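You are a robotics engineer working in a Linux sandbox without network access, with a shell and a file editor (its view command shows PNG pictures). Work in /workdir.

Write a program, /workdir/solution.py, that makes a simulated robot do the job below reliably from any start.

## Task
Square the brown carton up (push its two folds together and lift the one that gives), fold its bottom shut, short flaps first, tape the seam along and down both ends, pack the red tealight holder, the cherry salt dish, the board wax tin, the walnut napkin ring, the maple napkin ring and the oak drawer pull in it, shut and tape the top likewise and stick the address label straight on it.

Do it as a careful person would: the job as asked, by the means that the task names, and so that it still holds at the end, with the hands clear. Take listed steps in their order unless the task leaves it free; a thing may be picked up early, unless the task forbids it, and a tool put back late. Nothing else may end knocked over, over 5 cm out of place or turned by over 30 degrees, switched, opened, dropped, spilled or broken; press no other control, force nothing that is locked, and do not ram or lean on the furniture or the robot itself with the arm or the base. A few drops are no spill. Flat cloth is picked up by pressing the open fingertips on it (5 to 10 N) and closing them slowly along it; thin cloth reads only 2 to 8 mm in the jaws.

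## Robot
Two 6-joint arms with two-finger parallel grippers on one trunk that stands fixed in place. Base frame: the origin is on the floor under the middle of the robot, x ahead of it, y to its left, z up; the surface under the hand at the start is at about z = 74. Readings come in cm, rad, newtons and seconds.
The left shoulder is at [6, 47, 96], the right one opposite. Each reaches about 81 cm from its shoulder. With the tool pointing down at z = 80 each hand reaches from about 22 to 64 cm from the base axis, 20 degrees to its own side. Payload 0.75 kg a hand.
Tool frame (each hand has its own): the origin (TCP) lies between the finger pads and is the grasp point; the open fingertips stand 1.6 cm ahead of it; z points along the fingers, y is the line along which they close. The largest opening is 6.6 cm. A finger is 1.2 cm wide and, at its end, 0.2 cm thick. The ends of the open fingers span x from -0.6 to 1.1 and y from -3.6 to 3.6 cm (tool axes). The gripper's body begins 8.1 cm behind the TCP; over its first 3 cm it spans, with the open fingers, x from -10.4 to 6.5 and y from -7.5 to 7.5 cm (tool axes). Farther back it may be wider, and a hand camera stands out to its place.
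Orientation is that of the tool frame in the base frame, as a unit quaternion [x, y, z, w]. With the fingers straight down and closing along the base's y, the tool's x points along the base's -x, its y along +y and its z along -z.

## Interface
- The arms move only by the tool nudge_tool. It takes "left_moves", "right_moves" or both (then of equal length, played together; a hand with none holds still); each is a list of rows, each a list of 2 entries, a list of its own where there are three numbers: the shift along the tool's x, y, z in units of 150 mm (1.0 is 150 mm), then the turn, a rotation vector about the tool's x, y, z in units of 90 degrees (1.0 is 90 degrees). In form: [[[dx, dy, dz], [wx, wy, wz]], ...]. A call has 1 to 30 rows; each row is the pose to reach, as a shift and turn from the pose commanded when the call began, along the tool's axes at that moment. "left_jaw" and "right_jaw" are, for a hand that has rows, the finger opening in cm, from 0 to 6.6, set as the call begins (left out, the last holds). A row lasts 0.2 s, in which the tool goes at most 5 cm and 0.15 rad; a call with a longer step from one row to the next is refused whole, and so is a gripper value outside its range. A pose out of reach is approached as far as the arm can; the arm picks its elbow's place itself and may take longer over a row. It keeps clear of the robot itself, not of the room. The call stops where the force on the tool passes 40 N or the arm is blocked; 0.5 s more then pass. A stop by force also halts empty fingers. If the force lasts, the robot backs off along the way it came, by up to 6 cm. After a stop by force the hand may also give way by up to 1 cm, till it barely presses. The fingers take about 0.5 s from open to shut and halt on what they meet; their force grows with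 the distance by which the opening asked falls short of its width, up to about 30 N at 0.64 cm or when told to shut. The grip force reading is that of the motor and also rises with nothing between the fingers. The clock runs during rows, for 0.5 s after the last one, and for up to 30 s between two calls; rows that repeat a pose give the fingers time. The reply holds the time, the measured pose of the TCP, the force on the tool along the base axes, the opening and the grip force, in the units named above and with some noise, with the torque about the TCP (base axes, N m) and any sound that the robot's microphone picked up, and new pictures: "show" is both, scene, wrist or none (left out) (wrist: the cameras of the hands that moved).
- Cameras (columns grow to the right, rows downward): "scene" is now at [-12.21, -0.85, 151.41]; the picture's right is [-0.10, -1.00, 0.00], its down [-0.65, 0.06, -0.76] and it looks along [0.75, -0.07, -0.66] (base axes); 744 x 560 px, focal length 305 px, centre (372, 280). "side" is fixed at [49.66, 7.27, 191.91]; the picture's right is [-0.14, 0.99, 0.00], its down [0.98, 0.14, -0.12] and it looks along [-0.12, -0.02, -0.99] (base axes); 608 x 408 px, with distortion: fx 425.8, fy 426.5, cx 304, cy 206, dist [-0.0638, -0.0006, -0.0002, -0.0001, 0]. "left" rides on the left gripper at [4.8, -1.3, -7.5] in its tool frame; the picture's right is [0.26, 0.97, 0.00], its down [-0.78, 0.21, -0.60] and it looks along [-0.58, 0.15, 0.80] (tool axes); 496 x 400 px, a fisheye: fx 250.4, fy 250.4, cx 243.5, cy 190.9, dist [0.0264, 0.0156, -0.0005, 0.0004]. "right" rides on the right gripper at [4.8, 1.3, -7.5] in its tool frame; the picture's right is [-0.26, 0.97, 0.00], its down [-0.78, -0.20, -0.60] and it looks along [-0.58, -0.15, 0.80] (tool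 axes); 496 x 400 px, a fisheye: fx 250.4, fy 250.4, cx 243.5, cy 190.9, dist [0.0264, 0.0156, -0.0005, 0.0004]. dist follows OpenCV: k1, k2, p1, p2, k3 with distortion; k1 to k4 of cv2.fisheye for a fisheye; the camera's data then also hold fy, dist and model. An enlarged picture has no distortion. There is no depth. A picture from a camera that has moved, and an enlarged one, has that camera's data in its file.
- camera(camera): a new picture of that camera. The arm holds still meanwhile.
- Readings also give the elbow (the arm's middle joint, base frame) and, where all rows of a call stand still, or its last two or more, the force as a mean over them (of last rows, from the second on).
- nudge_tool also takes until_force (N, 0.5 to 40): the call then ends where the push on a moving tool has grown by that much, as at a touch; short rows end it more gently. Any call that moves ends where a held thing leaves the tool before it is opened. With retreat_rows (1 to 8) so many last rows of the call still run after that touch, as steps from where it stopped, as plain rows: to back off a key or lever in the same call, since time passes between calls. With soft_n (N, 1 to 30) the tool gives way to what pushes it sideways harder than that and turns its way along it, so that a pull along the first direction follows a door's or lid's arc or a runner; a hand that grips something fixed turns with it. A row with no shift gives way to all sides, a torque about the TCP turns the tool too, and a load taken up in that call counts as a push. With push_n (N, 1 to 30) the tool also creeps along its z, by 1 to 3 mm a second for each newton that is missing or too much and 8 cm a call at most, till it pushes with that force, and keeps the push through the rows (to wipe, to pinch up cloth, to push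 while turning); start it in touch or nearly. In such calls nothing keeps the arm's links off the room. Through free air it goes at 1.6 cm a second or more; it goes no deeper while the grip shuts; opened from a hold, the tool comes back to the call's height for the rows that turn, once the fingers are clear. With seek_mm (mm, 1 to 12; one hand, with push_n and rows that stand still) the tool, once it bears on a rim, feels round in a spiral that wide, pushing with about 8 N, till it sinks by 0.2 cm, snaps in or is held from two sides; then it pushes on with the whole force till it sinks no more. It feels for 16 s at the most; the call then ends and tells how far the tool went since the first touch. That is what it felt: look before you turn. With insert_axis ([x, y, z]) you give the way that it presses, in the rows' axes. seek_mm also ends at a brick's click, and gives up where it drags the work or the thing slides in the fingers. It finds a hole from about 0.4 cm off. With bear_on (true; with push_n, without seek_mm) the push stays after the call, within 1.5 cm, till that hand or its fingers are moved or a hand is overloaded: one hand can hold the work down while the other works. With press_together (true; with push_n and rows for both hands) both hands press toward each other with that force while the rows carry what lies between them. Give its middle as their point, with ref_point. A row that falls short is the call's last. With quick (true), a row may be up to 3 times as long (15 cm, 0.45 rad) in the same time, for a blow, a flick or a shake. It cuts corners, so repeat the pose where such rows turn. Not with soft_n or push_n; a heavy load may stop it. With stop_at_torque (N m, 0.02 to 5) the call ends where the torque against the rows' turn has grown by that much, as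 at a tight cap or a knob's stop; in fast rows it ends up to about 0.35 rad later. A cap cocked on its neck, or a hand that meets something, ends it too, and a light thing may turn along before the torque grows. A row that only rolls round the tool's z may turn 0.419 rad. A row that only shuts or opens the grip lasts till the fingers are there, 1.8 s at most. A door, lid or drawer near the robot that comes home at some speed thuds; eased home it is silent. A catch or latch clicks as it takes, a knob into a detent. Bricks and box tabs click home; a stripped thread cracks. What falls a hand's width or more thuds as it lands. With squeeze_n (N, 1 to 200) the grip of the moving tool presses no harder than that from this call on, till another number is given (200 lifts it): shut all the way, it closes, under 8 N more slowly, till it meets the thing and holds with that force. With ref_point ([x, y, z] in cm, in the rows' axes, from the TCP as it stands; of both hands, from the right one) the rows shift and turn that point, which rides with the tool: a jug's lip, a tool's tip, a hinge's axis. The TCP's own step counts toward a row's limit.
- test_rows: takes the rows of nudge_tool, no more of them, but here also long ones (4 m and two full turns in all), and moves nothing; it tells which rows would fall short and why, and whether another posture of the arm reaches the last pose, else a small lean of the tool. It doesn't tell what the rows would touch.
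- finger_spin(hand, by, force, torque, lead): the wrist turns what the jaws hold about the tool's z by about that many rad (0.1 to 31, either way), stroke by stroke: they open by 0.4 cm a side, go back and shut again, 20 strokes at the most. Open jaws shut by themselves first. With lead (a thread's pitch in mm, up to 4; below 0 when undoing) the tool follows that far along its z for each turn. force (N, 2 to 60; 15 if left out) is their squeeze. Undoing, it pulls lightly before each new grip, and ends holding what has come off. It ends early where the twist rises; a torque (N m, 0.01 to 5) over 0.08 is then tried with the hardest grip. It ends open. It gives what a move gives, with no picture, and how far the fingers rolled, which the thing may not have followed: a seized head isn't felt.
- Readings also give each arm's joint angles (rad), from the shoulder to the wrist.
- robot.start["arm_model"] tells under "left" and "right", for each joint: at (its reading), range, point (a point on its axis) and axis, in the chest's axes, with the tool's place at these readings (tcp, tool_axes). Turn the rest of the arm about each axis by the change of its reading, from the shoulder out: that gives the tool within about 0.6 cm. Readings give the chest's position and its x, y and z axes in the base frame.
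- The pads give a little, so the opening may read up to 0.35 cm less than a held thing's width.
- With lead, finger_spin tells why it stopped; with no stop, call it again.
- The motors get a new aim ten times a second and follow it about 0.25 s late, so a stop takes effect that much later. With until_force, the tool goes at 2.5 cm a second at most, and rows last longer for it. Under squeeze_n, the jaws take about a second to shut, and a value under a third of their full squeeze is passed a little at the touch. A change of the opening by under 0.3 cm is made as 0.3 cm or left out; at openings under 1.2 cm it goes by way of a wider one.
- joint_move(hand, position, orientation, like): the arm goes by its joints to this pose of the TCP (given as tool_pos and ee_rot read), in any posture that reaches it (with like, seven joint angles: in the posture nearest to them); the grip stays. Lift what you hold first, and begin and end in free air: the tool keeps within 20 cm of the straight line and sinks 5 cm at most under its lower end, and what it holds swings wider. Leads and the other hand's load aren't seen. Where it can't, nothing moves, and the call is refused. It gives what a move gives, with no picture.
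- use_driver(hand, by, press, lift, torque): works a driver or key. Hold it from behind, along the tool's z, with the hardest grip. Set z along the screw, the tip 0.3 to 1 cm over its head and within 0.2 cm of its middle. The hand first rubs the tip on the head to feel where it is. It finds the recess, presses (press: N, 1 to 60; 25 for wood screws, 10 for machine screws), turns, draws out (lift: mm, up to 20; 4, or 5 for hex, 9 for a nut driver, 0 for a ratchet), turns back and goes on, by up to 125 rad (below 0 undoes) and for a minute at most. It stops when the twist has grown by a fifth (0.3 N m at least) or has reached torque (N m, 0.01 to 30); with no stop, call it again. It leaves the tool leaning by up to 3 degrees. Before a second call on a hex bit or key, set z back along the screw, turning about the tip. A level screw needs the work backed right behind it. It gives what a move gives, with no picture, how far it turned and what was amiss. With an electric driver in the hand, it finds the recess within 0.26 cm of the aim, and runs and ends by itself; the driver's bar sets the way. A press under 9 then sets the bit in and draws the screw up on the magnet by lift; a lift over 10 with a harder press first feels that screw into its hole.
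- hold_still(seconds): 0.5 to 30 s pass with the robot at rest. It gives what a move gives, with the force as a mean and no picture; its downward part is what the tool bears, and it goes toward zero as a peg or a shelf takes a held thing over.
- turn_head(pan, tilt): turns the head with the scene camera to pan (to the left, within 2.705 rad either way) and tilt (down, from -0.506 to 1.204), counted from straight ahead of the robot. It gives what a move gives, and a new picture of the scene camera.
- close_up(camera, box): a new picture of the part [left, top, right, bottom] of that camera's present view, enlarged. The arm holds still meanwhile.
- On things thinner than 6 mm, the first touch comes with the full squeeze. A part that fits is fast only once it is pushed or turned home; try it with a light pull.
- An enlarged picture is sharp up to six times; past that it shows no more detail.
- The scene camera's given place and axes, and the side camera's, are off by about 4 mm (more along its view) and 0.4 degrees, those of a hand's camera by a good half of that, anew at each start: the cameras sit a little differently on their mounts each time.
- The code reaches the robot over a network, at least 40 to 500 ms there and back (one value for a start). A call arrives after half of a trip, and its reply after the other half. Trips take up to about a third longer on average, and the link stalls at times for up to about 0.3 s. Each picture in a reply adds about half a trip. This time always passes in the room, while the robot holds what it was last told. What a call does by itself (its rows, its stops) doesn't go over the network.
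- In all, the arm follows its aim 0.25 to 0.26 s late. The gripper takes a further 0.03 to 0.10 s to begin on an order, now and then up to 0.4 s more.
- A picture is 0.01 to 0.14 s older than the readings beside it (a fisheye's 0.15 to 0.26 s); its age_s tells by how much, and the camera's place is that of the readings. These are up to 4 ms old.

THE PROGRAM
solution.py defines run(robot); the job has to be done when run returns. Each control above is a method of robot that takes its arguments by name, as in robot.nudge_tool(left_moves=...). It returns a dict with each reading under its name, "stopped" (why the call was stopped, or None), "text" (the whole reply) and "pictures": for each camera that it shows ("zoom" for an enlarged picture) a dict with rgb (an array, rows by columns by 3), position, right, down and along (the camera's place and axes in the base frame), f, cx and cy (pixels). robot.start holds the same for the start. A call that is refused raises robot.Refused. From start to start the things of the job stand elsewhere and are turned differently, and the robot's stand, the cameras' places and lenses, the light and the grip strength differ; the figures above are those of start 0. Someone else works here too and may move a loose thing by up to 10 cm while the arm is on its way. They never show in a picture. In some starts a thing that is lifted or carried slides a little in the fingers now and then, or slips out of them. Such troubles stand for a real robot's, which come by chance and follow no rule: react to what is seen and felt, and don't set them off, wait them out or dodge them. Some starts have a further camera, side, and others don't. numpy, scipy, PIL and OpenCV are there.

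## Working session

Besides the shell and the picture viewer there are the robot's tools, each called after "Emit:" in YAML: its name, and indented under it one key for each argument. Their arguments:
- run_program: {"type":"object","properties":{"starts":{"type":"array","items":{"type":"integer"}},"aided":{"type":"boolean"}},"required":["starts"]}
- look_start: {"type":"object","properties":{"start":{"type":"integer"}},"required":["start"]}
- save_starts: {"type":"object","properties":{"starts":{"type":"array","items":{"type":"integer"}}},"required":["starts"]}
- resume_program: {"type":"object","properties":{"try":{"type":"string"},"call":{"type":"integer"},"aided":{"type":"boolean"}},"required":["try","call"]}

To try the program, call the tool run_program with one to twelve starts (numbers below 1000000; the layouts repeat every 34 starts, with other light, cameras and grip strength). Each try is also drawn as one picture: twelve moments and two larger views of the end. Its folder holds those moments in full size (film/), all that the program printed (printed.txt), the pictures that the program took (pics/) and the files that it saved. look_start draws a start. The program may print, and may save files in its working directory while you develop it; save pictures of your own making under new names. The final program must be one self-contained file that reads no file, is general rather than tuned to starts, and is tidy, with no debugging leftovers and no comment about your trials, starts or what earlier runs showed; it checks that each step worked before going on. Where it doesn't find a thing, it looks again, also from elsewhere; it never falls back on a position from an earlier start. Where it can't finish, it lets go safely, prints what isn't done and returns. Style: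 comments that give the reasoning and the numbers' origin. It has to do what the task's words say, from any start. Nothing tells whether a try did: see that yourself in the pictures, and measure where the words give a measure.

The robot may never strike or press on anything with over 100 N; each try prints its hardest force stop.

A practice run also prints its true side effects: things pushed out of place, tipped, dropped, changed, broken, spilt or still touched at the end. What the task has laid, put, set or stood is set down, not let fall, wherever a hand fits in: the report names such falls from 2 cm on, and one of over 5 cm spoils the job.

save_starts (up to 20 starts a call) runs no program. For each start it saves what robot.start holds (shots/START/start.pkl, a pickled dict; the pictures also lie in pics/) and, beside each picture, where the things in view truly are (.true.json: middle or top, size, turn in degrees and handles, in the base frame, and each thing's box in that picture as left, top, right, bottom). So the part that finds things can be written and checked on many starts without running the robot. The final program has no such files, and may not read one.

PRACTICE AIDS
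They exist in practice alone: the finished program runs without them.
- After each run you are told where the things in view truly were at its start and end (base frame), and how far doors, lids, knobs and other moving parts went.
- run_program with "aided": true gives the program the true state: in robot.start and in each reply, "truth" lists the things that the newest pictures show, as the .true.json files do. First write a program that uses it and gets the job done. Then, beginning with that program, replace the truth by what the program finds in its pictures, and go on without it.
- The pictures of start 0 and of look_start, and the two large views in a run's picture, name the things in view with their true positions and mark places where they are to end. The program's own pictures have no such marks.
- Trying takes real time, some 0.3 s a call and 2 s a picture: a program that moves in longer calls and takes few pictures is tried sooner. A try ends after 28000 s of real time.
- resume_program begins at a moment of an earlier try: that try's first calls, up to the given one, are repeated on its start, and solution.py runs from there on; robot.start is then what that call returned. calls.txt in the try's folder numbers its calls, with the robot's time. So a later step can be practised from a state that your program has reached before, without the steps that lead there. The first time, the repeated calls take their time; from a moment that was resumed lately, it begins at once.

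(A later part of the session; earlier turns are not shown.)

```bash
cd /workdir/dev/p; cat b_sight.py c_things.py
```

```text
# ---------------------------------------------------------------------------------------------
# Pictures
# ---------------------------------------------------------------------------------------------

class View:
    """A picture without distortion, and the camera that took it."""

    def __init__(self, picture, mount=np.zeros(6)):
        self.rgb = np.asarray(picture['rgb'], np.float32)
        self.size = vec(*self.rgb.shape[1::-1])
        self.f, self.centre = picture['f'], vec(picture['cx'], picture['cy'])
        self.given = vec(*picture['position']), np.array(
            [picture['right'], picture['down'], picture['along']], float)
        self.tinted = None
        self.remount(mount)

    def remount(self, mount):
        """Corrects the camera by a shift and a rotation vector in its own axes."""
        position, axes = self.given
        self.position, self.axes = position + mount[:3] @ axes, spin(mount[3:]).T @ axes

    def carried(self, read, true):
        """Moves the camera along with a hand, from that hand's read pose to its true one."""
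        R = true[1] @ read[1].T
        self.position, self.axes = true[0] + R @ (self.position - read[0]), self.axes @ R.T
        return self

    def project(self, points):
        local = (np.asarray(points, float) - self.position) @ self.axes.T
        return self.centre + self.f * local[..., :2] / local[..., 2:]

    def rays(self, pixels):
        flat = (np.asarray(pixels, float) - self.centre) / self.f
        return flat @ self.axes[:2] + self.axes[2]

    def onto(self, pixels, z):
        """Where these pixels lie if they show something at that height."""
        rays = self.rays(pixels)
        return self.position + rays * (z - self.position[2]) / rays[..., 2:]

    def scale(self, point):
        """Pixels to the cm at a point."""
        return self.f / ((point - self.position) @ self.axes[2])

    def tints(self):
        """Each pixel's tint (see Thing). Most of a picture of the work top is wood or card."""
        if self.tinted is None:
            tone = np.log(blurred(self.rgb, 1.0) + 10)
            tone = np.dstack([tone[..., 0] - tone[..., 1], tone[..., 2] - tone[..., 1], tone[..., 1]])
            wooden = (tone[..., 0] > 0.03) & (tone[..., 0] < 0.3) & (tone[..., 1] < -0.12)
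            self.tinted = tone - np.median(tone[wooden] if wooden.any() else tone[0], axis=0)
        return self.tinted

    def shows(self, pixels, margin=2):
        return np.all((pixels >= margin) & (pixels <= self.size - 1 - margin), axis=-1)


def sample(image, pixels):
    """The image's values at any array of (column, row)."""
    pixels = np.asarray(pixels, np.float32)
    flat = pixels.reshape(-1, 2)
    padded = np.resize(flat, (len(flat) // 512 + 1, 512, 2))  # remap wants a modest 2-D map
    values = cv2.remap(image, padded, None, cv2.INTER_LINEAR, borderMode=cv2.BORDER_REPLICATE)
    return values.reshape(-1, *image.shape[2:])[:len(flat)].reshape(
        pixels.shape[:-1] + image.shape[2:])


def blurred(image, sigma):
    return cv2.GaussianBlur(image, (0, 0), sigma)


def peaks(strength, steps):
    """For each row: the step of its highest value, refined by a parabola, and that value."""
    rows = np.arange(len(strength))
    best = np.argmax(strength[:, 1:-1], axis=1) + 1
    a, b, c = (strength[rows, best + i] for i in (-1, 0, 1))
    share = np.clip((a - c) / np.minimum(2 * (a - 2 * b + c), -1e-9), -0.5, 0.5)
    return steps[best] + share * (steps[1] - steps[0]), np.where((b >= a) & (b >= c), b, 0)


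# ---------------------------------------------------------------------------------------------
# Calibration: the open fingertips, seen by the scene camera, tie the arms and the camera together
# ---------------------------------------------------------------------------------------------

# The last 3 cm of the open finger on the tool's +y side, as measured in enlarged pictures: four
# corners at the tip, then four farther back. The other finger is its mirror image.
FINGER = np.array([[x, y, z] for z, xs, ys in ((1.6, (-0.16, 0.84), (3.3, 3.44)),
                                               (-1.4, (-1.26, 1.45), (3.61, 4.78)))
                   for x in xs for y in ys])


def finger_outline(view, pose, corners):
    """Points on a finger's outline as weights of its corners, and the outward normals there."""
    pixels = view.project(pose[0] + corners @ pose[1].T)
    hull = cv2.convexHull(pixels.astype(np.float32), returnPoints=False).ravel()
    weights, normals = [], []
    for a, b in zip(hull, np.roll(hull, -1)):
        along = pixels[b] - pixels[a]
        length = np.linalg.norm(along)
        if min(a, b) < 4 and length > 1:  # between two rear corners the finger goes on
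            count = int(length / 6) + 1
            for share in (np.arange(count) + 0.5) / count:
                weights.append(np.eye(8)[a] * (1 - share) + np.eye(8)[b] * share)
                normals.append(vec(along[1], -along[0]) / length)
    return np.array(weights), np.array(normals)


class FingerShot:
    """One picture of an open hand, with the joint angles at which it was taken."""

    def __init__(self, view, arm, q, fine):
        self.view, self.arm, self.q, self.fine = view, arm, q, fine
        # The fingers are nearly black. In the logarithm their edges look alike in any light.
        self.bright = blurred(view.rgb.max(axis=2), 0.8)
        self.tone = np.log(self.bright + 15)
        self.marks = None  # outline points in the tool frame, their normals, where they were seen

    def pose(self):
        p, R = self.arm.true_pose(self.q)
        return p + self.fine, R

    def outlines(self):
        p, R = self.pose()
        for corners in (FINGER, FINGER * vec(1, -1, 1)):
            weights, normals = finger_outline(self.view, (p, R), corners)
            points = weights @ corners
            yield points, normals, self.view.project(p + points @ R.T)

    def search(self, reach):
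        """Slides each finger's outline over the picture, up to reach cm, to its best fit."""
        tone = blurred(self.tone, 2.5)
        slope = np.dstack(np.gradient(tone)[::-1])
        span = np.arange(-1, 1, 2 / 70) * reach * self.view.scale(self.pose()[0])
        shifts = np.stack(np.meshgrid(span, span), -1).reshape(-1, 1, 2)
        marks = []
        for points, normals, pixels in self.outlines():
            rise = np.einsum('sij,ij->si', sample(slope, pixels + shifts), normals)
            fit = np.clip(rise / 0.07, -1, 1).mean(axis=1)
            if fit.max() > 0.55:
                marks.append((points, normals, pixels + shifts[np.argmax(fit)]))
        self.marks = [np.concatenate(column) for column in zip(*marks)]

    def snap(self, reach):
        """Looks for the step from dark to light within reach pixels of each outline point."""
        points, normals, pixels = (np.concatenate(column) for column in zip(*self.outlines()))
        steps = np.arange(-reach - 1, reach + 1.1, 0.5)
        across = pixels[:, None] + steps[:, None] * normals[:, None]
        offset, _ = peaks(np.gradient(sample(self.bright, across), axis=1), steps)
        seen = pixels + offset[:, None] * normals
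        inside, outside = (sample(self.tone, seen + k * normals) for k in (-2.5, 2.5))
        good = (outside - inside > 0.35) & (np.abs(offset) < reach) & self.view.shows(seen, 4)
        self.marks = [points[good], normals[good], seen[good]]

    def forget_picture(self):
        self.view.rgb = self.bright = self.tone = None

    def misses(self):
        """How far each mark lies off the outline, in pixels."""
        if not self.marks:
            return np.zeros(0)
        points, normals, seen = self.marks
        p, R = self.pose()
        return np.sum((self.view.project(p + points @ R.T) - seen) * normals, axis=1)


# ---------------------------------------------------------------------------------------------
# Finding things by their edges
# ---------------------------------------------------------------------------------------------

class Edges:
    """How well strokes in space agree with the edges in a picture.

    A stroke is a pair of points close together on an edge of a thing. Each pixel holds its edge's
    direction as (cos, sin) of twice the angle, so the lighter side doesn't matter. Its length
    levels off toward 1 above the contrast of wood grain, so one strong edge outweighs nothing.
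    """

    GRAIN = 0.002  # squared step of the log colour from pixel to pixel that counts half

    def __init__(self, view):
        self.view = view
        down, right = np.gradient(blurred(np.log(view.rgb + 10), 1.0), axis=(0, 1))
        field = np.dstack([(right ** 2 - down ** 2).sum(axis=2), 2 * (right * down).sum(axis=2)])
        field /= np.linalg.norm(field, axis=2, keepdims=True) + self.GRAIN
        field[[0, -1]] = field[:, [0, -1]] = 0
        self.fields = {0: field}

    def agreement(self, strokes, blur=0):
        """From -1 to 1 for each stroke; blur, in pixels, lets near misses count."""
        if blur not in self.fields:
            self.fields[blur] = blurred(self.fields[0], blur)
        ends = self.view.project(strokes)
        u, v = np.moveaxis(ends[..., 1, :] - ends[..., 0, :], -1, 0)
        found = sample(self.fields[blur], ends.mean(axis=-2))
        return (found[..., 0] * (v * v - u * u) - found[..., 1] * 2 * u * v) / (u * u + v * v + 1e-9)

    def sweep(self, strokes, shifts, blur):
        """The mean agreement of the strokes at each of many level shifts."""
        middles, ends = strokes.mean(axis=1), self.view.project(strokes)
        u, v = (ends[:, 1] - ends[:, 0]).T
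        wanted = np.column_stack([v * v - u * u, -2 * u * v]) / (u * u + v * v + 1e-9)[:, None]
        self.agreement(strokes, blur)
        found = sample(self.fields[blur], self.view.project(middles + shifts[:, None]))
        return np.einsum('sij,ij->s', found, wanted) / len(strokes)


def level_grid(reach_x, reach_y, step):
    xs, ys = (np.arange(-int(r / step), int(r / step) + 1) * step for r in (reach_x, reach_y))
    return np.array([(x, y, 0) for x in xs for y in ys])


def climb(merit, start, steps, rounds=4):
    """Pattern search: tries each value a step up and down, and halves the steps when none helps."""
    best, steps = np.array(start, float), np.array(steps, float)
    top = merit(best)
    for _ in range(rounds):
        for _ in range(12):
            before = top
            for change in np.diag(steps)[steps > 0]:
                for trial in (best + change, best - change):
                    value = merit(trial)
                    if value > top:
                        best, top = trial, value
                        break
            if top == before:
                break
        steps /= 2
    return best, top


def line(a, b, spacing=1.5):
    """Strokes along a straight edge."""
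    a, b = np.asarray(a, float), np.asarray(b, float)
    count = max(1, round(np.linalg.norm(b - a) / spacing))
    shares = (np.arange(count)[:, None] + vec(0.4, 0.6)) / count
    return a + shares[..., None] * (b - a)


def circle(centre, radius, first=0, last=360, count=20):
    """Strokes along a level circle, or the part of it between two headings."""
    angles = rad(first + (last - first) * (np.arange(count)[:, None] + vec(0.4, 0.6)) / count)
    return centre + radius * np.stack([np.cos(angles), np.sin(angles), 0 * angles], -1)


def placed(points, x, y, yaw):
    """Points of a thing's own frame, with that frame set on the table."""
    return points @ about_z(rad(yaw)).T + vec(x, y, TABLE)


# ---------------------------------------------------------------------------------------------
# The carton
# ---------------------------------------------------------------------------------------------

# The carton's make: inner length and width, the walls' height, the flaps' reach, the card's
# thickness. The short flaps' creases lie one card lower, so that they fold in under the long ones.
LENGTH, WIDTH, HEIGHT, FLAP, CARD = 22.0, 16.0, 10.1, 8.1, 0.35
LONG, SHORT = [0, 2], [1, 3]  # walls and their flaps, counted round the tube


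class Carton:
    """The carton's place and shape.

    Its state is x, y, yaw, the angle between a long and a short wall, and how far each flap is
    folded in: four at the tube's upper or far end, then four at its lower or near end. It either
    lies on a long wall, or stands with its tube's middle at a height over the table.
    """

    def __init__(self, state, height=None):
        self.state, self.height = np.array(state, float), height
        self.fit = 0.0
        x, y, self.yaw, self.corner = self.state[:4]
        self.flaps = self.state[4:8]
        self.e = heading(self.yaw)  # along the long walls
        self.n = left_of(self.e)
        if height is None:
            self.centre = vec(x, y, TABLE + CARD + WIDTH / 2 * np.sin(rad(self.corner)))
            self.axes = np.array([self.e, Z, self.n])
        else:
            self.centre = vec(x, y, TABLE + height)
            self.axes = np.array([self.e, self.n, Z])
        self.top = self.centre + (HEIGHT + CARD) / 2 * Z  # of a standing carton's shut flaps

    def changed(self, entries, values):
        state = self.state.copy()
        state[entries] = values
        return Carton(state, self.height)

    def creases(self):
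        """The tube's four inner corners, halfway along it."""
        long, short = LENGTH / 2 * X, WIDTH / 2 * heading(self.corner)
        corners = np.array([-long - short, long - short, long + short, short - long])
        return self.centre + corners @ self.axes

    def panels(self):
        """Corners of the four walls and the eight flaps, in the middle of the card."""
        first = self.creases()
        along = np.roll(first, -1, axis=0) - first
        way = along / np.linalg.norm(along, axis=1, keepdims=True)
        tube = self.axes[2]
        out = np.cross(way, tube) * np.linalg.det(self.axes)
        first = first + out * CARD / 2
        half = HEIGHT / 2 - CARD * vec(0, 1, 0, 1)[:, None]
        quads = [np.stack([first - half * tube, first + along - half * tube,
                           first + along + half * tube, first + half * tube], 1)]
        for end, angles in ((1, self.state[4:8]), (-1, self.state[8:])):
            angles = rad(angles)[:, None]
            reach = FLAP * (end * tube * np.cos(angles) - out * np.sin(angles))
            a = first + end * half * tube + 0.3 * way  # flaps are cut 0.3 narrower on each side
            b = a + along - 0.6 * way
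            quads.append(np.stack([a, b, b + reach, a + reach], 1))
        return np.concatenate(quads)

    def tracing(self, camera):
        """The edges that a camera sees: each stroke's weights of the corners, and its panel."""
        quads = self.panels()
        weights = []
        for index, quad in enumerate(quads):
            if index < 4:
                sides = [1] if index % 2 or self.corner > 15 else []
            else:
                sides = [1, 2, 3] + [0] * int(abs(self.state[index]) > 15)
            for side in sides:
                a, b = 4 * index + side, 4 * index + (side + 1) % 4
                length = np.linalg.norm(quad[side] - quad[(side + 1) % 4])
                weights.append(line(np.eye(48)[a], np.eye(48)[b], 1.5 * np.sqrt(2) / length))
        weights = np.concatenate(weights)
        points = weights.mean(axis=1) @ quads.reshape(-1, 3)
        rays = camera - points
        rays /= np.linalg.norm(rays, axis=1, keepdims=True)
        seen = points[:, 0] + rays[:, 0] * (DECK_TOP - points[:, 2]) / rays[:, 2] > DECK_FRONT
        for quad in quads:
            basis = np.linalg.inv([quad[1] - quad[0], quad[3] - quad[0],
                                   unit(np.cross(quad[1] - quad[0], quad[3] - quad[0]))])
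            local, slope = (points - quad[0]) @ basis, rays @ basis
            distance = -local[:, 2] / (slope[:, 2] + 1e-12)
            hit = local[:, :2] + slope[:, :2] * distance[:, None]
            seen &= ~((distance > 0.25) & np.all((hit > 0) & (hit < 1), axis=1))
        weights = weights[seen]
        return weights, np.argmax(weights[:, 0], axis=1) // 4

    def strokes(self, weights):
        return weights @ self.panels().reshape(-1, 3)

    def refined(self, edges, entries, steps):
        """The same carton with some entries of its state fitted to a picture."""
        carton = self
        for blur, share in ((3, 1), (1, 0.3)):
            weights = carton.tracing(edges.view.position)[0]

            def merit(values):
                return edges.agreement(self.changed(entries, values).strokes(weights), blur).mean()

            values, _ = climb(merit, carton.state[entries], np.multiply(steps, share), 3)
            carton = self.changed(entries, values)
        carton.fit = edges.agreement(carton.strokes(weights)).mean()
        return carton

    def located(self, edges, reach, turns):
        """The same carton, looked for within reach (x, y) of its place and at these turns."""
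        shifts = level_grid(*reach, 1.0)
        blur = round(0.45 * edges.view.scale(self.centre))
        leads = []
        for by in turns:
            turned = self.changed(2, self.yaw + by)
            strokes = turned.strokes(turned.tracing(edges.view.position)[0])
            scores = edges.sweep(strokes[::2], shifts, blur)
            x, y = self.state[:2] + shifts[np.argmax(scores), :2]
            leads.append((scores.max(), x, y, turned.yaw))
        found = [self.changed([0, 1, 2], lead[1:]).refined(edges, [0, 1, 2], [0.5, 0.5, 1.5])
                 for lead in sorted(leads)[-4:]]
        return max(found, key=lambda carton: carton.fit)


FLAT = [2] + [0] * 8  # the shape of the carton as it comes


# ---------------------------------------------------------------------------------------------
# The other things
# ---------------------------------------------------------------------------------------------

def block(low, high):
    return np.array(list(itertools.product(*zip(low, high))), float)


def lathed(*profile):
    """Points on a turned shape given as (radius, height) pairs."""
    return np.concatenate([circle(z * Z, r, count=24).mean(axis=1) for r, z in profile])


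def rectangle(x0, x1, y0, y1, z):
    corners = [(x0, y0, z), (x1, y0, z), (x1, y1, z), (x0, y1, z)]
    return np.concatenate([line(a, b, 1.0) for a, b in zip(corners, corners[1:] + corners[:1])])


def silhouette(view, points):
    """Strokes round the outline of a convex thing."""
    hull = cv2.convexHull(view.project(points).astype(np.float32), returnPoints=False).ravel()
    return np.concatenate([line(points[a], points[b], 0.8) for a, b in zip(hull, np.roll(hull, -1))])


class Thing:
    """A rigid thing on the table, known by its outline, some marks on it and its tint.

    All points are in the thing's own frame, with z from the table. A tint is the log of the
    colour less that of the table's wood, as (red - green, blue - green, green).
    """

    def __init__(self, name, solid, marks, spots, tint, bulk, period=0):
        self.name, self.solid, self.marks = name, solid, marks
        self.spots, self.tint = np.array(spots, float), vec(*tint)
        self.bulk = bulk      # rounded boxes that contain it: x from, to, y from, to, rounding, top
        self.period = period  # the turn after which it looks the same; 0 if it is round
        self.place = None     # x, y, yaw where it was last seen

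    def at(self, points):
        return placed(np.asarray(points, float), *self.place)

    def points(self):
        marks = self.marks.reshape(-1, 3)
        return self.at(marks if self.solid is None else np.concatenate([self.solid, marks]))

    def distance(self, points):
        """From each of the points to the thing."""
        own = (points - self.at(NONE)) @ about_z(rad(self.place[2]))
        gaps = []
        for x0, x1, y0, y1, rounding, top in self.bulk:
            aside = np.linalg.norm(own[..., :2] - np.clip(own[..., :2], (x0, y0), (x1, y1)), axis=-1)
            aside, above = aside - rounding, own[..., 2] - top
            gaps.append(np.where((aside > 0) & (above > 0), np.hypot(aside, above),
                                 np.maximum(aside, above)))
        return np.min(gaps, axis=0)

    def strokes(self, view, place):
        marks = placed(self.marks, *place)
        if self.solid is None:
            return marks
        return np.concatenate([silhouette(view, placed(self.solid, *place)), marks])

    def likeness(self, view, points):
        """How well the tint fits, from 0 to 1. Light and shade count less than hue."""
        off = (sample(view.tints(), view.project(points)) - self.tint) / vec(0.11, 0.11, 0.45)
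        return np.exp(-0.5 * np.sum(off ** 2, axis=-1)).mean(axis=-1)

    def find(self, edges, near, reach):
        """Its best place within reach (x, y) of a point, and its merit there, from 0 to 1."""
        view, shifts = edges.view, level_grid(*reach, 0.7)
        blur = round(0.3 * view.scale(vec(*near[:2], TABLE)))
        leads = []
        for yaw in np.arange(0, self.period, 5) if self.period else [0]:
            place = (*near[:2], yaw)
            likeness = self.likeness(view, placed(self.spots, *place) + shifts[:, None])
            likely = np.argsort(likeness)[-300:]
            scores = edges.sweep(self.strokes(view, place), shifts[likely], blur) * likeness[likely]
            leads += [(scores[i], *(near[:2] + shifts[likely[i], :2]), yaw)
                      for i in np.argsort(scores)[-3:]]
        return max((self.refine(edges, lead[1:]) for lead in sorted(leads)[-3:]), key=lambda f: f[1])

    def refine(self, edges, place):
        for blur, step in ((3, 0.4), (1, 0.1)):
            x, y, yaw = place
            own = (self.strokes(edges.view, place) - vec(x, y, TABLE)) @ about_z(rad(yaw))
            place, _ = climb(lambda at: edges.agreement(placed(own, *at), blur).mean(), place,
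                             [step, step, 5 * step * bool(self.period)], 3)
        agreement = edges.agreement(placed(own, *place)).mean()
        return place, agreement * np.sqrt(self.likeness(edges.view, placed(self.spots, *place)))


BOARD = 1.2  # the goods wait on a board this thick


def ring_of_spots(radius, z):
    return circle(z * Z, radius, count=10).mean(axis=1)


def good(name, profile, mark, spot, tint):
    """A round ware, from its profile and the radii of a circle and of its tint on its top."""
    radius, top = max(r for r, _ in profile), BOARD + profile[-1][1]
    marks = circle(top * Z, mark) if mark else np.zeros((0, 2, 3))
    return Thing(name, lathed(*[(r, BOARD + z) for r, z in profile]), marks,
                 ring_of_spots(spot, top), tint, [(0, 0, 0, 0, radius, top)])


# Sizes and tints are those of the wares, the gun and the label as the scene camera shows them.
def make_goods():
    barrel = [(2.1, 0), (2.44, 1), (2.44, 2), (2.1, 3)]
    top = BOARD + 3.4
    return [
        good('cherry salt dish', [(2.1, 0), (2.77, 0.75), (2.77, 3)], 2.33, 2.55, (0.19, -0.02, -0.16)),
        Thing('red tealight holder', block((-2.6, -2.6, BOARD), (2.6, 2.6, top)), circle(top * Z, 2),
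              ring_of_spots(2.3, top), (0.4, 0.19, -0.58), [(-2.6, 2.6, -2.6, 2.6, 0, top)], 90),
        good('board wax tin', [(2.6, 0), (2.7, 2.3)], 2.3, 1.8, (-0.4, 0.1, -0.3)),
        good('walnut napkin ring', barrel, 1.68, 1.85, (-0.01, 0.17, -0.48)),
        good('oak drawer pull', [(2.08, 2.9), (1.3, 3.5)], None, 1.0, (0, 0, -0.09)),
        good('maple napkin ring', barrel, 1.68, 1.85, (-0.11, 0.15, 0.24))]


def make_board():
    spots = [(x, y, BOARD) for x in (-8.2, 0, 8.2) for y in (-12.2, -4.4, 4.4, 12.2)]
    return Thing('board of goods', None, rectangle(-9, 9, -13, 13, BOARD), spots,
                 (-0.28, 0.2, -0.35), [(-9, 9, -13, 13, 0, BOARD)], 180)


def make_gun():
    """The tape gun on its side: origin under the roll's hub, x from the handle to the roller."""
    marks = np.concatenate([circle(5.3 * Z, 3.75), circle(5.3 * Z, 5.4),
                            circle(vec(10.6, -6, 5.4), 1.22, count=10)])
    spots = list(ring_of_spots(2.5, 5.3)) + [(x, -2.6, 4.5) for x in range(-17, -7, 2)]
    bulk = [(0, 0, 0, 0, 5.4, 5.8), (5, 10, -6, -2, 2, 5.8), (-18, -5, -2.6, -2.6, 1.2, 4.7),
            (-7, -4, -2, 2, 0, 0.5)]
    return Thing('tape gun', block((-18.85, -3.6, 1.7), (-6.2, -1.6, 4.5)), marks, spots,
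                 (0.79, 0.2, -0.8), bulk, 360)


def make_label():
    """The label in its feeder: origin under the label's middle, its free end toward -x."""
    marks = np.concatenate([rectangle(-5, 5, -3.5, 3.5, 7.5), rectangle(-2.6, 9.15, -5.9, 5.9, 7.3)[12:36]])
    spots = [(x, y, 7.5) for x in (-4.5, -1, 1.5, 4.5) for y in (-3.1, 3.1)]
    return Thing('address label', None, marks, spots, (-0.17, 0.26, 0.56),
                 [(-5, 9.3, -6, 6, 0, 7.6)], 360)
```

```bash
cd /workdir/dev/p; cat d_bench.py e_square.py
```

```text
# ---------------------------------------------------------------------------------------------
# The bench: what stands where, and how the arms and the camera really sit
# ---------------------------------------------------------------------------------------------

def hand_points(opening):
    """Points on the outside of a gripper, in its tool frame."""
    points = [(x, side * (opening / 2 + y), z) for side in (1, -1)
              for z, xs, y in ((1.6, (-0.2, 0.9), 0.15), (-1.4, (-1.3, 1.5), 1.5),
                               (-3.2, (-2.1, 2.1), 2.4), (-5, (-2.9, 2.9), 2.8)) for x in xs]
    for xs, ys, zs in (((-3, 3), np.linspace(-7.6, 7.6, 7), (-7.5, -10)),       # the fingers' rail
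                       ((4.3, 6.3), (-2.3, 0, 2.3), (-7.3, -9.5)),              # the hand camera
                       ((-6, -9, -11.5), (-2.3, 2.3), (-8.3, -12.5)),           # a block opposite it
                       ((-3.5, 0, 3.5), (-3.5, 0, 3.5), (-14, -17, -20))):      # the wrist
        points += itertools.product(xs, ys, zs)
    return np.array(points, float)


def read_pose(reading, arm):
    return (vec(*reading[arm.name + '_tool_pos']),
            Rotation.from_quat(reading[arm.name + '_ee_rot']).as_matrix())


def park(arm):
    """Where a hand waits, out of the camera's view of the table."""
    return vec(25, 44 * arm.side, 104), DOWN


class Bench:
    """Knows the table's things and keeps the calibration."""

    # Fingertip x, y (toward the hand's own side) and z, the wrist's lean along x and along that y,
    # and the hand's yaw. Chosen so that the camera sees both tips and each joint's error shows.
    SHOWS = [(24, 37, 88, 15, -20, 20), (33, 29, 87, 25, 25, 0), (42, 38, 87, 30, 25, 0),
             (45, 38, 87, -15, 15, 60), (30, 23, 87, -5, 35, 20), (24, 28, 102, -10, 20, 40),
             (25, 23, 102, 15, 5, 60), (29, 9, 96, 25, 25, 20), (45, 4, 88, -5, 0, 0),
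             (27, 1, 88, 15, 35, 10), (29, -14, 88, 15, 30, 10), (27, -10, 102, 15, 30, -10)]
    # How large the errors are expected to be, after the robot's description: see Arm.calibrate
    # and View.remount for their order.
    ARM_ERRORS = np.r_[rad([1, 0.7, 0.7, 3, 3, 3]), 0.8, 0.8, 0.4, rad([0.3, 0.3])]
    ERRORS = np.r_[ARM_ERRORS, ARM_ERRORS, 0.4, 0.4, 0.6, rad([0.4, 0.4, 0.4])]

    def __init__(self, body):
        self.body = body
        self.errors = np.zeros(28)  # in units of ERRORS
        self.shots, self.touches = [], []
        self.whole = None
        self.goods, self.board, self.gun, self.label = (
            make_goods(), make_board(), make_gun(), make_label())
        self.carton = None
        self.front = self.back = None  # x of the table's front edge and of the standing card

    # ----- looking -----

    def face_table(self):
        self.whole = self.body.call('turn_head', pan=0, tilt=0.8)['pictures']['scene']

    def close_up(self, camera, size, pixels, spare):
        low, high = pixels.min(axis=0), pixels.max(axis=0)
        part = size * np.clip(np.max((high - low + 2 * spare) / size), 1 / 6, 0.99)
        corner = np.clip((low + high - part) / 2, 0, size - 1 - part)
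        box = [int(v) for v in np.r_[corner, corner + part]]
        return self.body.call('close_up', camera=camera, box=box)['pictures']['zoom']

    def view(self, points, margin=0):
        """A close-up by the scene camera that shows the points with a margin in cm."""
        points = np.reshape(points, (-1, 3))
        mount = (self.errors * self.ERRORS)[22:]
        whole = View(self.whole, mount)
        spare = margin * whole.scale(points.mean(axis=0))
        return View(self.close_up('scene', whole.size, whole.project(points), spare), mount)

    def hand_view(self, arm, points, margin=0):
        """Likewise by a hand's camera, a fisheye: its pixels grow with the angle from its axis."""
        start, (p, R) = self.body.start, self.body.pose(arm)
        whole = View(start['pictures'][arm.name]).carried(read_pose(start, arm), (p, R))
        local = (np.reshape(points, (-1, 3)) - whole.position) @ whole.axes.T
        aside = np.linalg.norm(local[:, :2], axis=1, keepdims=True)
        pixels = whole.centre + whole.f * np.arctan2(aside, local[:, 2:]) * local[:, :2] / aside
        spare = margin * whole.f / np.linalg.norm(local.mean(axis=0))
        picture = self.close_up(arm.name, whole.size, pixels, spare)
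        return View(picture).carried(read_pose(self.body.reading, arm), (p, R))

    def edges(self, points, margin=0):
        return Edges(self.view(points, margin))

    def retire(self, *arms):
        arms = arms or self.body.arms
        ways = {arm.name: self.body.arc(arm, park(arm)) for arm in arms if arm.q[4] > 0}
        if ways:
            self.body.move(**ways, step=4.8, twist=0.14)
        for arm in arms:
            if arm.q[4] <= 0:  # only a move by the joints passes safely through the straight wrist
                self.body.swing(arm, park(arm), like=arm.NATURAL)

    def anchor(self):
        """Parks both hands by absolute moves; the rows of later calls build on these."""
        self.retire()
        for arm in self.body.arms:
            self.body.swing(arm, park(arm))

    def spot(self, thing, reach=3.0):
        """Finds a thing near where it was, else as far off as someone may have moved it."""
        near = vec(*thing.place[:2])
        corners = thing.points()
        for reach in (reach, 12.0):
            place, merit = thing.find(self.edges(corners, reach), near, (reach, reach))
            if merit > 0.4:
                thing.place = place
                return
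        raise Trouble(f"the {thing.name} can't be seen")

    def see_carton(self, shape=(), reach=2.0, least=0.4):
        """Finds the carton again, farther afield if need be, and fits the named state entries."""
        for reach, turns in ((reach, (-4, 0, 4)), (12, range(-45, 46, 5))):
            edges = self.edges(self.carton.panels(), reach + 1)
            carton = self.carton.located(edges, (reach, reach), turns)
            if shape:
                carton = carton.refined(edges, [0, 1, 2, *shape], [0.4, 0.4, 1] + [4] * len(shape))
            log_seen(carton)
            if carton.fit > least:
                self.carton = carton
                return edges
        raise Trouble("the carton isn't where or how it should be")

    def survey(self):
        """Finds everything on the table; the hands are out of the way."""
        edges = self.edges([(21, 0, TABLE), (78, 0, TABLE), (45, -66, TABLE), (45, 60, TABLE)])
        self.front, self.back = self.table_front(edges), self.card_front(edges.view)
        for thing, near, reach in ((self.board, (50, 30), (22, 28)), (self.gun, (48, -25), (20, 25)),
                                   (self.label, (52, -45), (22, 22))):
            thing.place = thing.find(edges, vec(*near), reach)[0]
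            self.spot(thing)
        edges = self.edges(self.board.at(self.board.spots), 6)
        for ware in self.goods:
            ware.place, merit = ware.find(edges, self.board.place[:2], (16, 16))
            if merit < 0.5:
                self.spot(ware)
        edges = self.edges(block((22, -36, TABLE), (66, 36, TABLE)))
        self.carton = Carton([44, 0, 0] + FLAT).located(edges, (16, 22), range(-180, 180, 3))
        self.see_carton()

    @staticmethod
    def table_front(edges):
        """The farthest long edge across the view; the deck hides the table nearer than x = 22."""
        shifts = np.arange(22, 34, 0.25)[:, None] * X
        scores = np.max([edges.sweep(line(vec(-lean, -40, TABLE), vec(lean, 40, TABLE)), shifts, 1)
                         for lean in np.arange(-2, 2.1, 0.25)], axis=0)
        return np.max(shifts[scores > 0.7, 0], initial=22.0)

    @staticmethod
    def card_front(view):
        """The nearest wide patch of white behind the carton: the foot of the instruction card."""
        xs, ys = np.arange(50, 76.0), np.arange(-30, 21.0)
        tints = sample(view.tints(), view.project(np.stack(np.meshgrid(xs, ys, TABLE), -1)[:, :, 0]))
        white = np.linalg.norm(tints[..., :2] - (-0.17, 0.26), axis=-1) < 0.12
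        return np.min(xs[ndimage.binary_opening(white, np.ones((9, 2))).any(axis=0)], initial=76.0)

    def room(self, points, without=()):
        """The least distance from points (last but one axis) to what is not to be touched."""
        things = [self.board, self.gun, self.label] + self.goods
        gaps = [thing.distance(points) for thing in things if thing not in without]
        gaps.append(np.maximum(points[..., 0] - DECK_FRONT, points[..., 2] - DECK_TOP) - 1)
        gaps.append(self.back - points[..., 0] + 99 * (points[..., 1] > 25))
        return np.min(gaps, axis=(0, -1))

    # ----- calibrating -----

    def calibrate(self):
        """Shows the camera each open hand in twelve poses and fits the errors to what it saw."""
        body = self.body
        for arm in body.arms:
            for x, y, z, ahead, aside, yaw in self.SHOWS:
                R = frame_zy(leaning((X, ahead), (arm.side * Y, aside)), heading(90 + arm.side * yaw))
                pose = tip_at(vec(x, arm.side * y, z), R)
                body.go(arm, body.arc(arm, pose), step=4.8, twist=0.14, hold=1,
                        **{arm.name + '_jaw': 6.6})
                view = self.view(pose[0], 8)
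                self.shots.append(FingerShot(view, arm, *body.joints(arm)))
            self.retire(arm)
        for shot in self.shots:
            shot.search(2.8)  # the tips lie up to 2.5 cm from where they are read
        for noise in (15, 5):
            self.adjust(noise)
        for reach, noise in ((12, 3), (6, 1.5), (3, 1)):
            for shot in self.shots:
                shot.snap(reach)
            self.adjust(noise)
        for arm in body.arms:
            misses = np.concatenate([shot.misses() for shot in self.shots if shot.arm is arm])
            if np.sum(np.abs(misses) < 1) < 200:  # of some 800 outline points
                raise Trouble(f'the {arm.name} fingers could not be made out')
        for shot in self.shots:
            shot.forget_picture()

    def adjust(self, noise=1.0):
        """Least squares over the finger outlines, the touches of the table and the priors."""
        def apply(errors):
            errors = errors * self.ERRORS
            self.body.left.calibrate(errors[:11])
            self.body.right.calibrate(errors[11:22])
            for shot in self.shots:
                shot.view.remount(errors[22:])

        def residuals(errors):
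            apply(errors)
            misses = np.concatenate([shot.misses() for shot in self.shots]) / noise
            # Stray marks count little, and about nine neighbouring marks make one measurement.
            misses = np.sign(misses) * np.sqrt(2 * np.log1p(misses ** 2 / 2)) / 3
            heights = [lowest(*arm.true_pose(q)) + fine[2] - TABLE for arm, q, fine in self.touches]
            return np.r_[misses, np.divide(heights, 0.06), errors]

        self.errors = least_squares(residuals, self.errors, max_nfev=25, ftol=1e-4).x
        apply(self.errors)
        for arm in self.body.arms:
            arm.aim = arm.true_pose(arm.q) + arm.aim[2:]


def lowest(p, R):
    """Height of the shut fingertips' lowest corner."""
    return (p + block((-0.16, -0.14, 1.6), (0.84, 0.14, 1.6)) @ R.T)[:, 2].min()


# ---------------------------------------------------------------------------------------------
# What all steps of the job share
# ---------------------------------------------------------------------------------------------

def level(v):
    return vec(v[0], v[1], 0)


def poke(arm, point, force=NONE):
    """Fingertips at a point, as upright as the arm's reach of 60 cm to the wrist allows."""
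    outward = level(point - arm.shoulder)
    lean = deg(np.arcsin(np.clip((np.linalg.norm(outward) - 55) / 21.6, 0.1, 0.6)))
    return tip_at(point, frame_zx(leaning((-unit(outward), lean)), -outward), force)


def raised(pose, by):
    return pose[0] + by * Z, pose[1]


class Step:
    def __init__(self, bench):
        self.bench, self.body = bench, bench.body
        self.left, self.right = self.body.arms

    @property
    def carton(self):
        return self.bench.carton

    def hands(self, poses, **options):
        """Moves both hands through a list of (left pose, right pose)."""
        self.body.move(*map(list, zip(*poses)), **options)

    def reach(self, poses, **options):
        """Takes both hands to poses through free air."""
        self.body.move(*(self.body.arc(arm, pose) for arm, pose in zip(self.body.arms, poses)),
                       step=4.8, twist=0.14, **options)

    def fly(self, arm, pose, **options):
        """Takes one hand to a pose through free air."""
        self.body.go(arm, self.body.arc(arm, pose), step=4.8, twist=0.14, **options)

    def rise(self, by, *arms):
        self.body.move(**{arm.name: raised(arm.aim, by) for arm in arms or self.body.arms}, step=2)


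# ---------------------------------------------------------------------------------------------
# Squaring the carton up
# ---------------------------------------------------------------------------------------------

CORNER = vec(0.84, 0, 1.6)  # the corner of the shut fingertips on their steeper side


def chisel(point, way, tilt, force=NONE):
    """Shut fingers that lean back from a push along a way, their leading corner at a point."""
    R = frame_zx(leaning((-way, tilt)), way)
    return point - R @ CORNER, R, force


class Squaring(Step):
    # The flat carton opens only if it is pushed close to its creases. The left one is 0.3 cm over
    # the table, and so is the corner of a 1 cm wide fingertip that stands on it at this tilt.
    TILT = 17

    def fold_poses(self, carton, gaps, height, force=NONE):
        """Both hands out from the flat carton's folds, their corners at a height."""
        return [chisel(level(fold) + (TABLE + height) * Z - gap * way, way, self.TILT, force)
                for fold, way, gap in zip(carton.creases()[::2], (carton.e, -carton.e), gaps)]

    def squeezing_place(self):
        """How to move the flat carton, by as little as will do, so that both hands fit beside it."""
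        bench, here = self.bench, self.carton.state[:3]
        outline = rectangle(-19, 19, -13.2, 13.2, 0.5).mean(axis=1)[::2]
        poses = self.fold_poses(Carton([0, 0, 0] + FLAT), (0.5, 2), 0.3)
        hands = np.concatenate([p + hand_points(0) @ R.T for p, R, _ in poses]) - TABLE * Z
        hands = hands[hands[:, 2] < 10]
        tips = np.array([(-20, 0, 0), (21.5, 0, 0)])
        yaws = [here[2]] + list(range(-114, -65, 6))
        spots = np.array(list(itertools.product(here[0] + np.arange(-15, 9), here[1] + np.arange(-12, 13), [0])))
        options = []
        for yaw in yaws:
            def at(points):
                return placed(points, 0, 0, yaw) + spots[:, None]

            room = np.min([bench.room(at(hands)), bench.room(at(outline)) + 1,
                           at(tips)[..., 0].min(axis=1) - bench.front - 1, spots[:, 0] - 31], axis=0)
            effort = np.hypot(*(spots[:, :2] - here[:2]).T) + 0.25 * abs(wrap(yaw - here[2]))
            merit = np.minimum(room, 2.2) - 0.04 * effort + 2.0 * (effort < 0.01) * (room > 0.9)
            options += [(m, r, x, y, yaw) for m, r, (x, y, _) in zip(merit, room, spots)]
        options.sort(reverse=True)
        tight = min(bench.room(placed(outline, *here)), 0.3) - 0.5
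        for _, room, *place in options[:1500]:
            change = np.r_[place[:2] - here[:2], wrap(place[2] - here[2])]
            poses = self.fold_poses(Carton(place + FLAT), (0.5, 2), 0.3)
            if (abs(wrap(place[2] + 90)) < 35 and
                    all(arm.ease(*pose[:2]) > 10 for arm, pose in zip(self.body.arms, poses)) and
                    all(bench.room(placed(outline, *(here + change * i / 8))) > tight for i in range(1, 8))):
                log('place', here, change, f'room {room:.1f}')
                return change
        raise Trouble('there is no room for the hands beside the carton')

    def drag(self, change):
        """Slides and turns the flat carton under both hands, which grip card better than wood does."""
        carton = self.carton
        spots = [level(carton.centre + along * carton.e) + (TABLE + top) * Z
                 for along, top in ((-14.5, 0.8), (11, 1.15))]
        if spots[0][1] < spots[1][1] - 10:
            spots.reverse()

        def pressing(share, lift, force=0, rubbing=0):
            poses = []
            for arm, spot in zip(self.body.arms, spots):
                lever = turn(Z, change[2] * share) @ (spot - carton.centre)
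                way = level(change) + rad(change[2]) * left_of(lever)
                poses.append(poke(arm, carton.centre + lever + share * level(change) + lift * Z,
                                  force * Z - rubbing * way / max(np.linalg.norm(way), 2)))
            return poses

        self.reach(pressing(0, 10), left_jaw=0, right_jaw=0)
        self.hands([pressing(0, 1), pressing(0, 0, 7)], step=1.5, hold=1)
        self.hands([pressing(share, 0, 7, 4) for share in np.linspace(0, 1, 9)] + [pressing(1, 0, 7)],
                   step=1, hold=1)
        self.hands([pressing(1, 1), pressing(1, 10)], step=2)
        self.bench.retire()
        self.bench.carton = carton.changed([0, 1, 2], carton.state[:3] + change)

    def make_room(self):
        for _ in range(5):
            change = self.squeezing_place()
            if np.abs(change).max() < 0.01:
                return
            self.drag(change)
            self.bench.see_carton()

    def feel_table(self):
        """Sets both tips down beside the folds; the touch ties the calibration to the table."""
        body, gaps = self.body, (0.6, 1.8)
        self.reach(self.fold_poses(self.carton, gaps, 10), left_jaw=0, right_jaw=0)
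        self.hands([self.fold_poses(self.carton, gaps, height) for height in (3, 1.2)], step=1.5)
        heights = None
        for force in (2, 5, 8, 11):
            self.hands([self.fold_poses(self.carton, gaps, 0.2, force * Z)], step=0.4)
            before, heights = heights, np.array([lowest(*body.pose(arm)) - TABLE for arm in body.arms])
            if before is not None and np.all(before - heights < 0.06):
                break
        log('touch', force, heights)
        if np.abs(heights).max() > 0.5:  # the calibration is better than that
            return False
        self.bench.touches += [(arm, *body.joints(arm)) for arm in body.arms]
        self.bench.adjust()
        return True

    def corners(self):
        return [p + R @ CORNER for p, R in map(self.body.pose, self.body.arms)]

    def squeeze(self, height):
        """Pushes the folds together and lifts the right one. Tells whether the carton gave.

        The left tip stays on the table as a stop. The right one comes in clear of it, since a tip
        that is pushed over the table digs in, and meets its fold at the given height.
        """
        body, u = self.body, self.carton.e
        stop = self.corners()[0]
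        fold = level(stop) + TABLE * Z + (LENGTH + WIDTH) * u

        def right(gap, height, force=NONE):
            return chisel(fold + gap * u + height * Z, -u, self.TILT, force)

        aim = height
        for _ in range(3):
            body.go(self.right, [right(2.4, aim + 1.5), right(2, aim + 0.4)], step=0.8)
            aim -= self.corners()[1][2] - TABLE - height - 0.4
            body.go(self.right, right(0.9, aim), step=0.4)
            miss = self.corners()[1][2] - TABLE - height
            if abs(miss) < 0.12:
                break
            aim -= miss
        body.go(self.right, right(0, aim, 1.5 * u), step=0.4)
        log_fold(self, f'met {aim:.2f}')

        def pushing(force, angle):
            gap, lift = WIDTH * (np.cos(rad(angle)) - 1), WIDTH * np.sin(rad(angle - 2))
            diagonal = (LENGTH + WIDTH + gap) * u + lift * Z
            push = force * unit(diagonal)
            poses = chisel(stop, u, self.TILT, 7 * Z - push), right(gap, aim + lift, push - (angle == 2) * Z)
            return poses, np.linalg.norm(diagonal)

        for force, angle in ((18, 2), (18, 7), (18, 14), (16, 22), (14, 33)):
            poses, span = pushing(force, angle)
            self.hands([poses], step=0.5, hold=1)
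            log_fold(self, f'F{force} {angle}')
            left, right_corner = self.corners()
            spare = np.linalg.norm(right_corner - left) - span
            if spare < -0.9:  # a tip has slipped off
                return False
        if spare > 0.9:  # it has been lifted as a whole
            self.hands([pushing(force, angle)[0] for force, angle in ((8, 20), (6, 4), (0, 2))], step=0.8)
        return spare <= 0.9

    def open_up(self, goal):
        """Takes the right fold round the crease next to it, past square to the card's stop.

        The creases spring back by 45 degrees, so 135 leaves 90. Meanwhile both hands slide the
        carton to a goal (x, y, yaw). The left hand has to lean away from the rising wall, and it
        climbs the wall to keep its body over the goods.
        """
        left, right = self.corners()
        yaw = azimuth(right - left)
        end = vec(*goal[:2], 0) - LENGTH / 2 * heading(goal[2])

        def at(angle):
            share = np.interp(angle, [33, 65], [0, 1])
            u = heading(yaw + share * wrap(goal[2] - yaw))
            A = level(left + share * (end - left)) + (TABLE + CARD) * Z
            wall = u * np.cos(rad(angle)) + Z * np.sin(rad(angle))
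            C = A + LENGTH * u + WIDTH * wall
            diagonal = np.interp(angle, [33, 50, 90, 105], [12, 8, 5, 0]) * unit(C - A)
            down = np.interp(angle, [60, 85, 100, 135], [0, 12, 12, 8]) * Z
            climb_by = np.interp(angle, [50, 78], [0, 4])
            hold = A + climb_by * wall + np.interp(angle, [33, 40, 55], [0, 0.25, 0.3]) * (Z - u * (angle > 50))
            return (chisel(hold, u, np.interp(angle, [50, 78], [self.TILT, 30]), -(diagonal @ u) * u),
                    chisel(C, -u, self.TILT, diagonal + down))

        for angles in ((37, 41, 45, 50), (55, 60, 65, 70), (74, 78, 82, 86)):
            self.hands([at(angle) for angle in angles], step=1)
            log_fold(self, f'arc {angles[-1]}')
        p, R, _ = self.left.aim
        u = heading(goal[2])
        self.body.go(self.left, [(p - 2 * u + 2 * Z, R), (p - 10 * u + 14 * Z, R)], step=2)
        self.bench.retire(self.left)
        self.body.go(self.right, [at(angle)[1] for angle in range(90, 141, 5)], step=1)
        log_fold(self, 'arc 140')
        self.body.wait(12)
        self.body.go(self.right, [(p + 1.5 * Z, R) for p, R, _ in (at(a)[1] for a in range(135, 85, -10))], step=1)
        self.body.shift(self.right, 4 * u + 6 * Z, step=1.5)
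        self.bench.retire(self.right)
        self.bench.carton = Carton([*goal, 90] + [0] * 8)

    def run(self):
        for height in (0.78, 0.65, 0.9, 0.7, 0.85):  # the right fold spans 0.55 to 1.15
            self.make_room()
            if self.feel_table() and self.squeeze(height):
                break
            self.rise(10)
            self.bench.retire()
            self.bench.see_carton()
        else:
            raise Trouble("the carton didn't open")
        self.open_up((38, min(self.carton.centre[1] + 4, 7), -90))
        self.bench.see_carton(shape=[3], reach=4)
```

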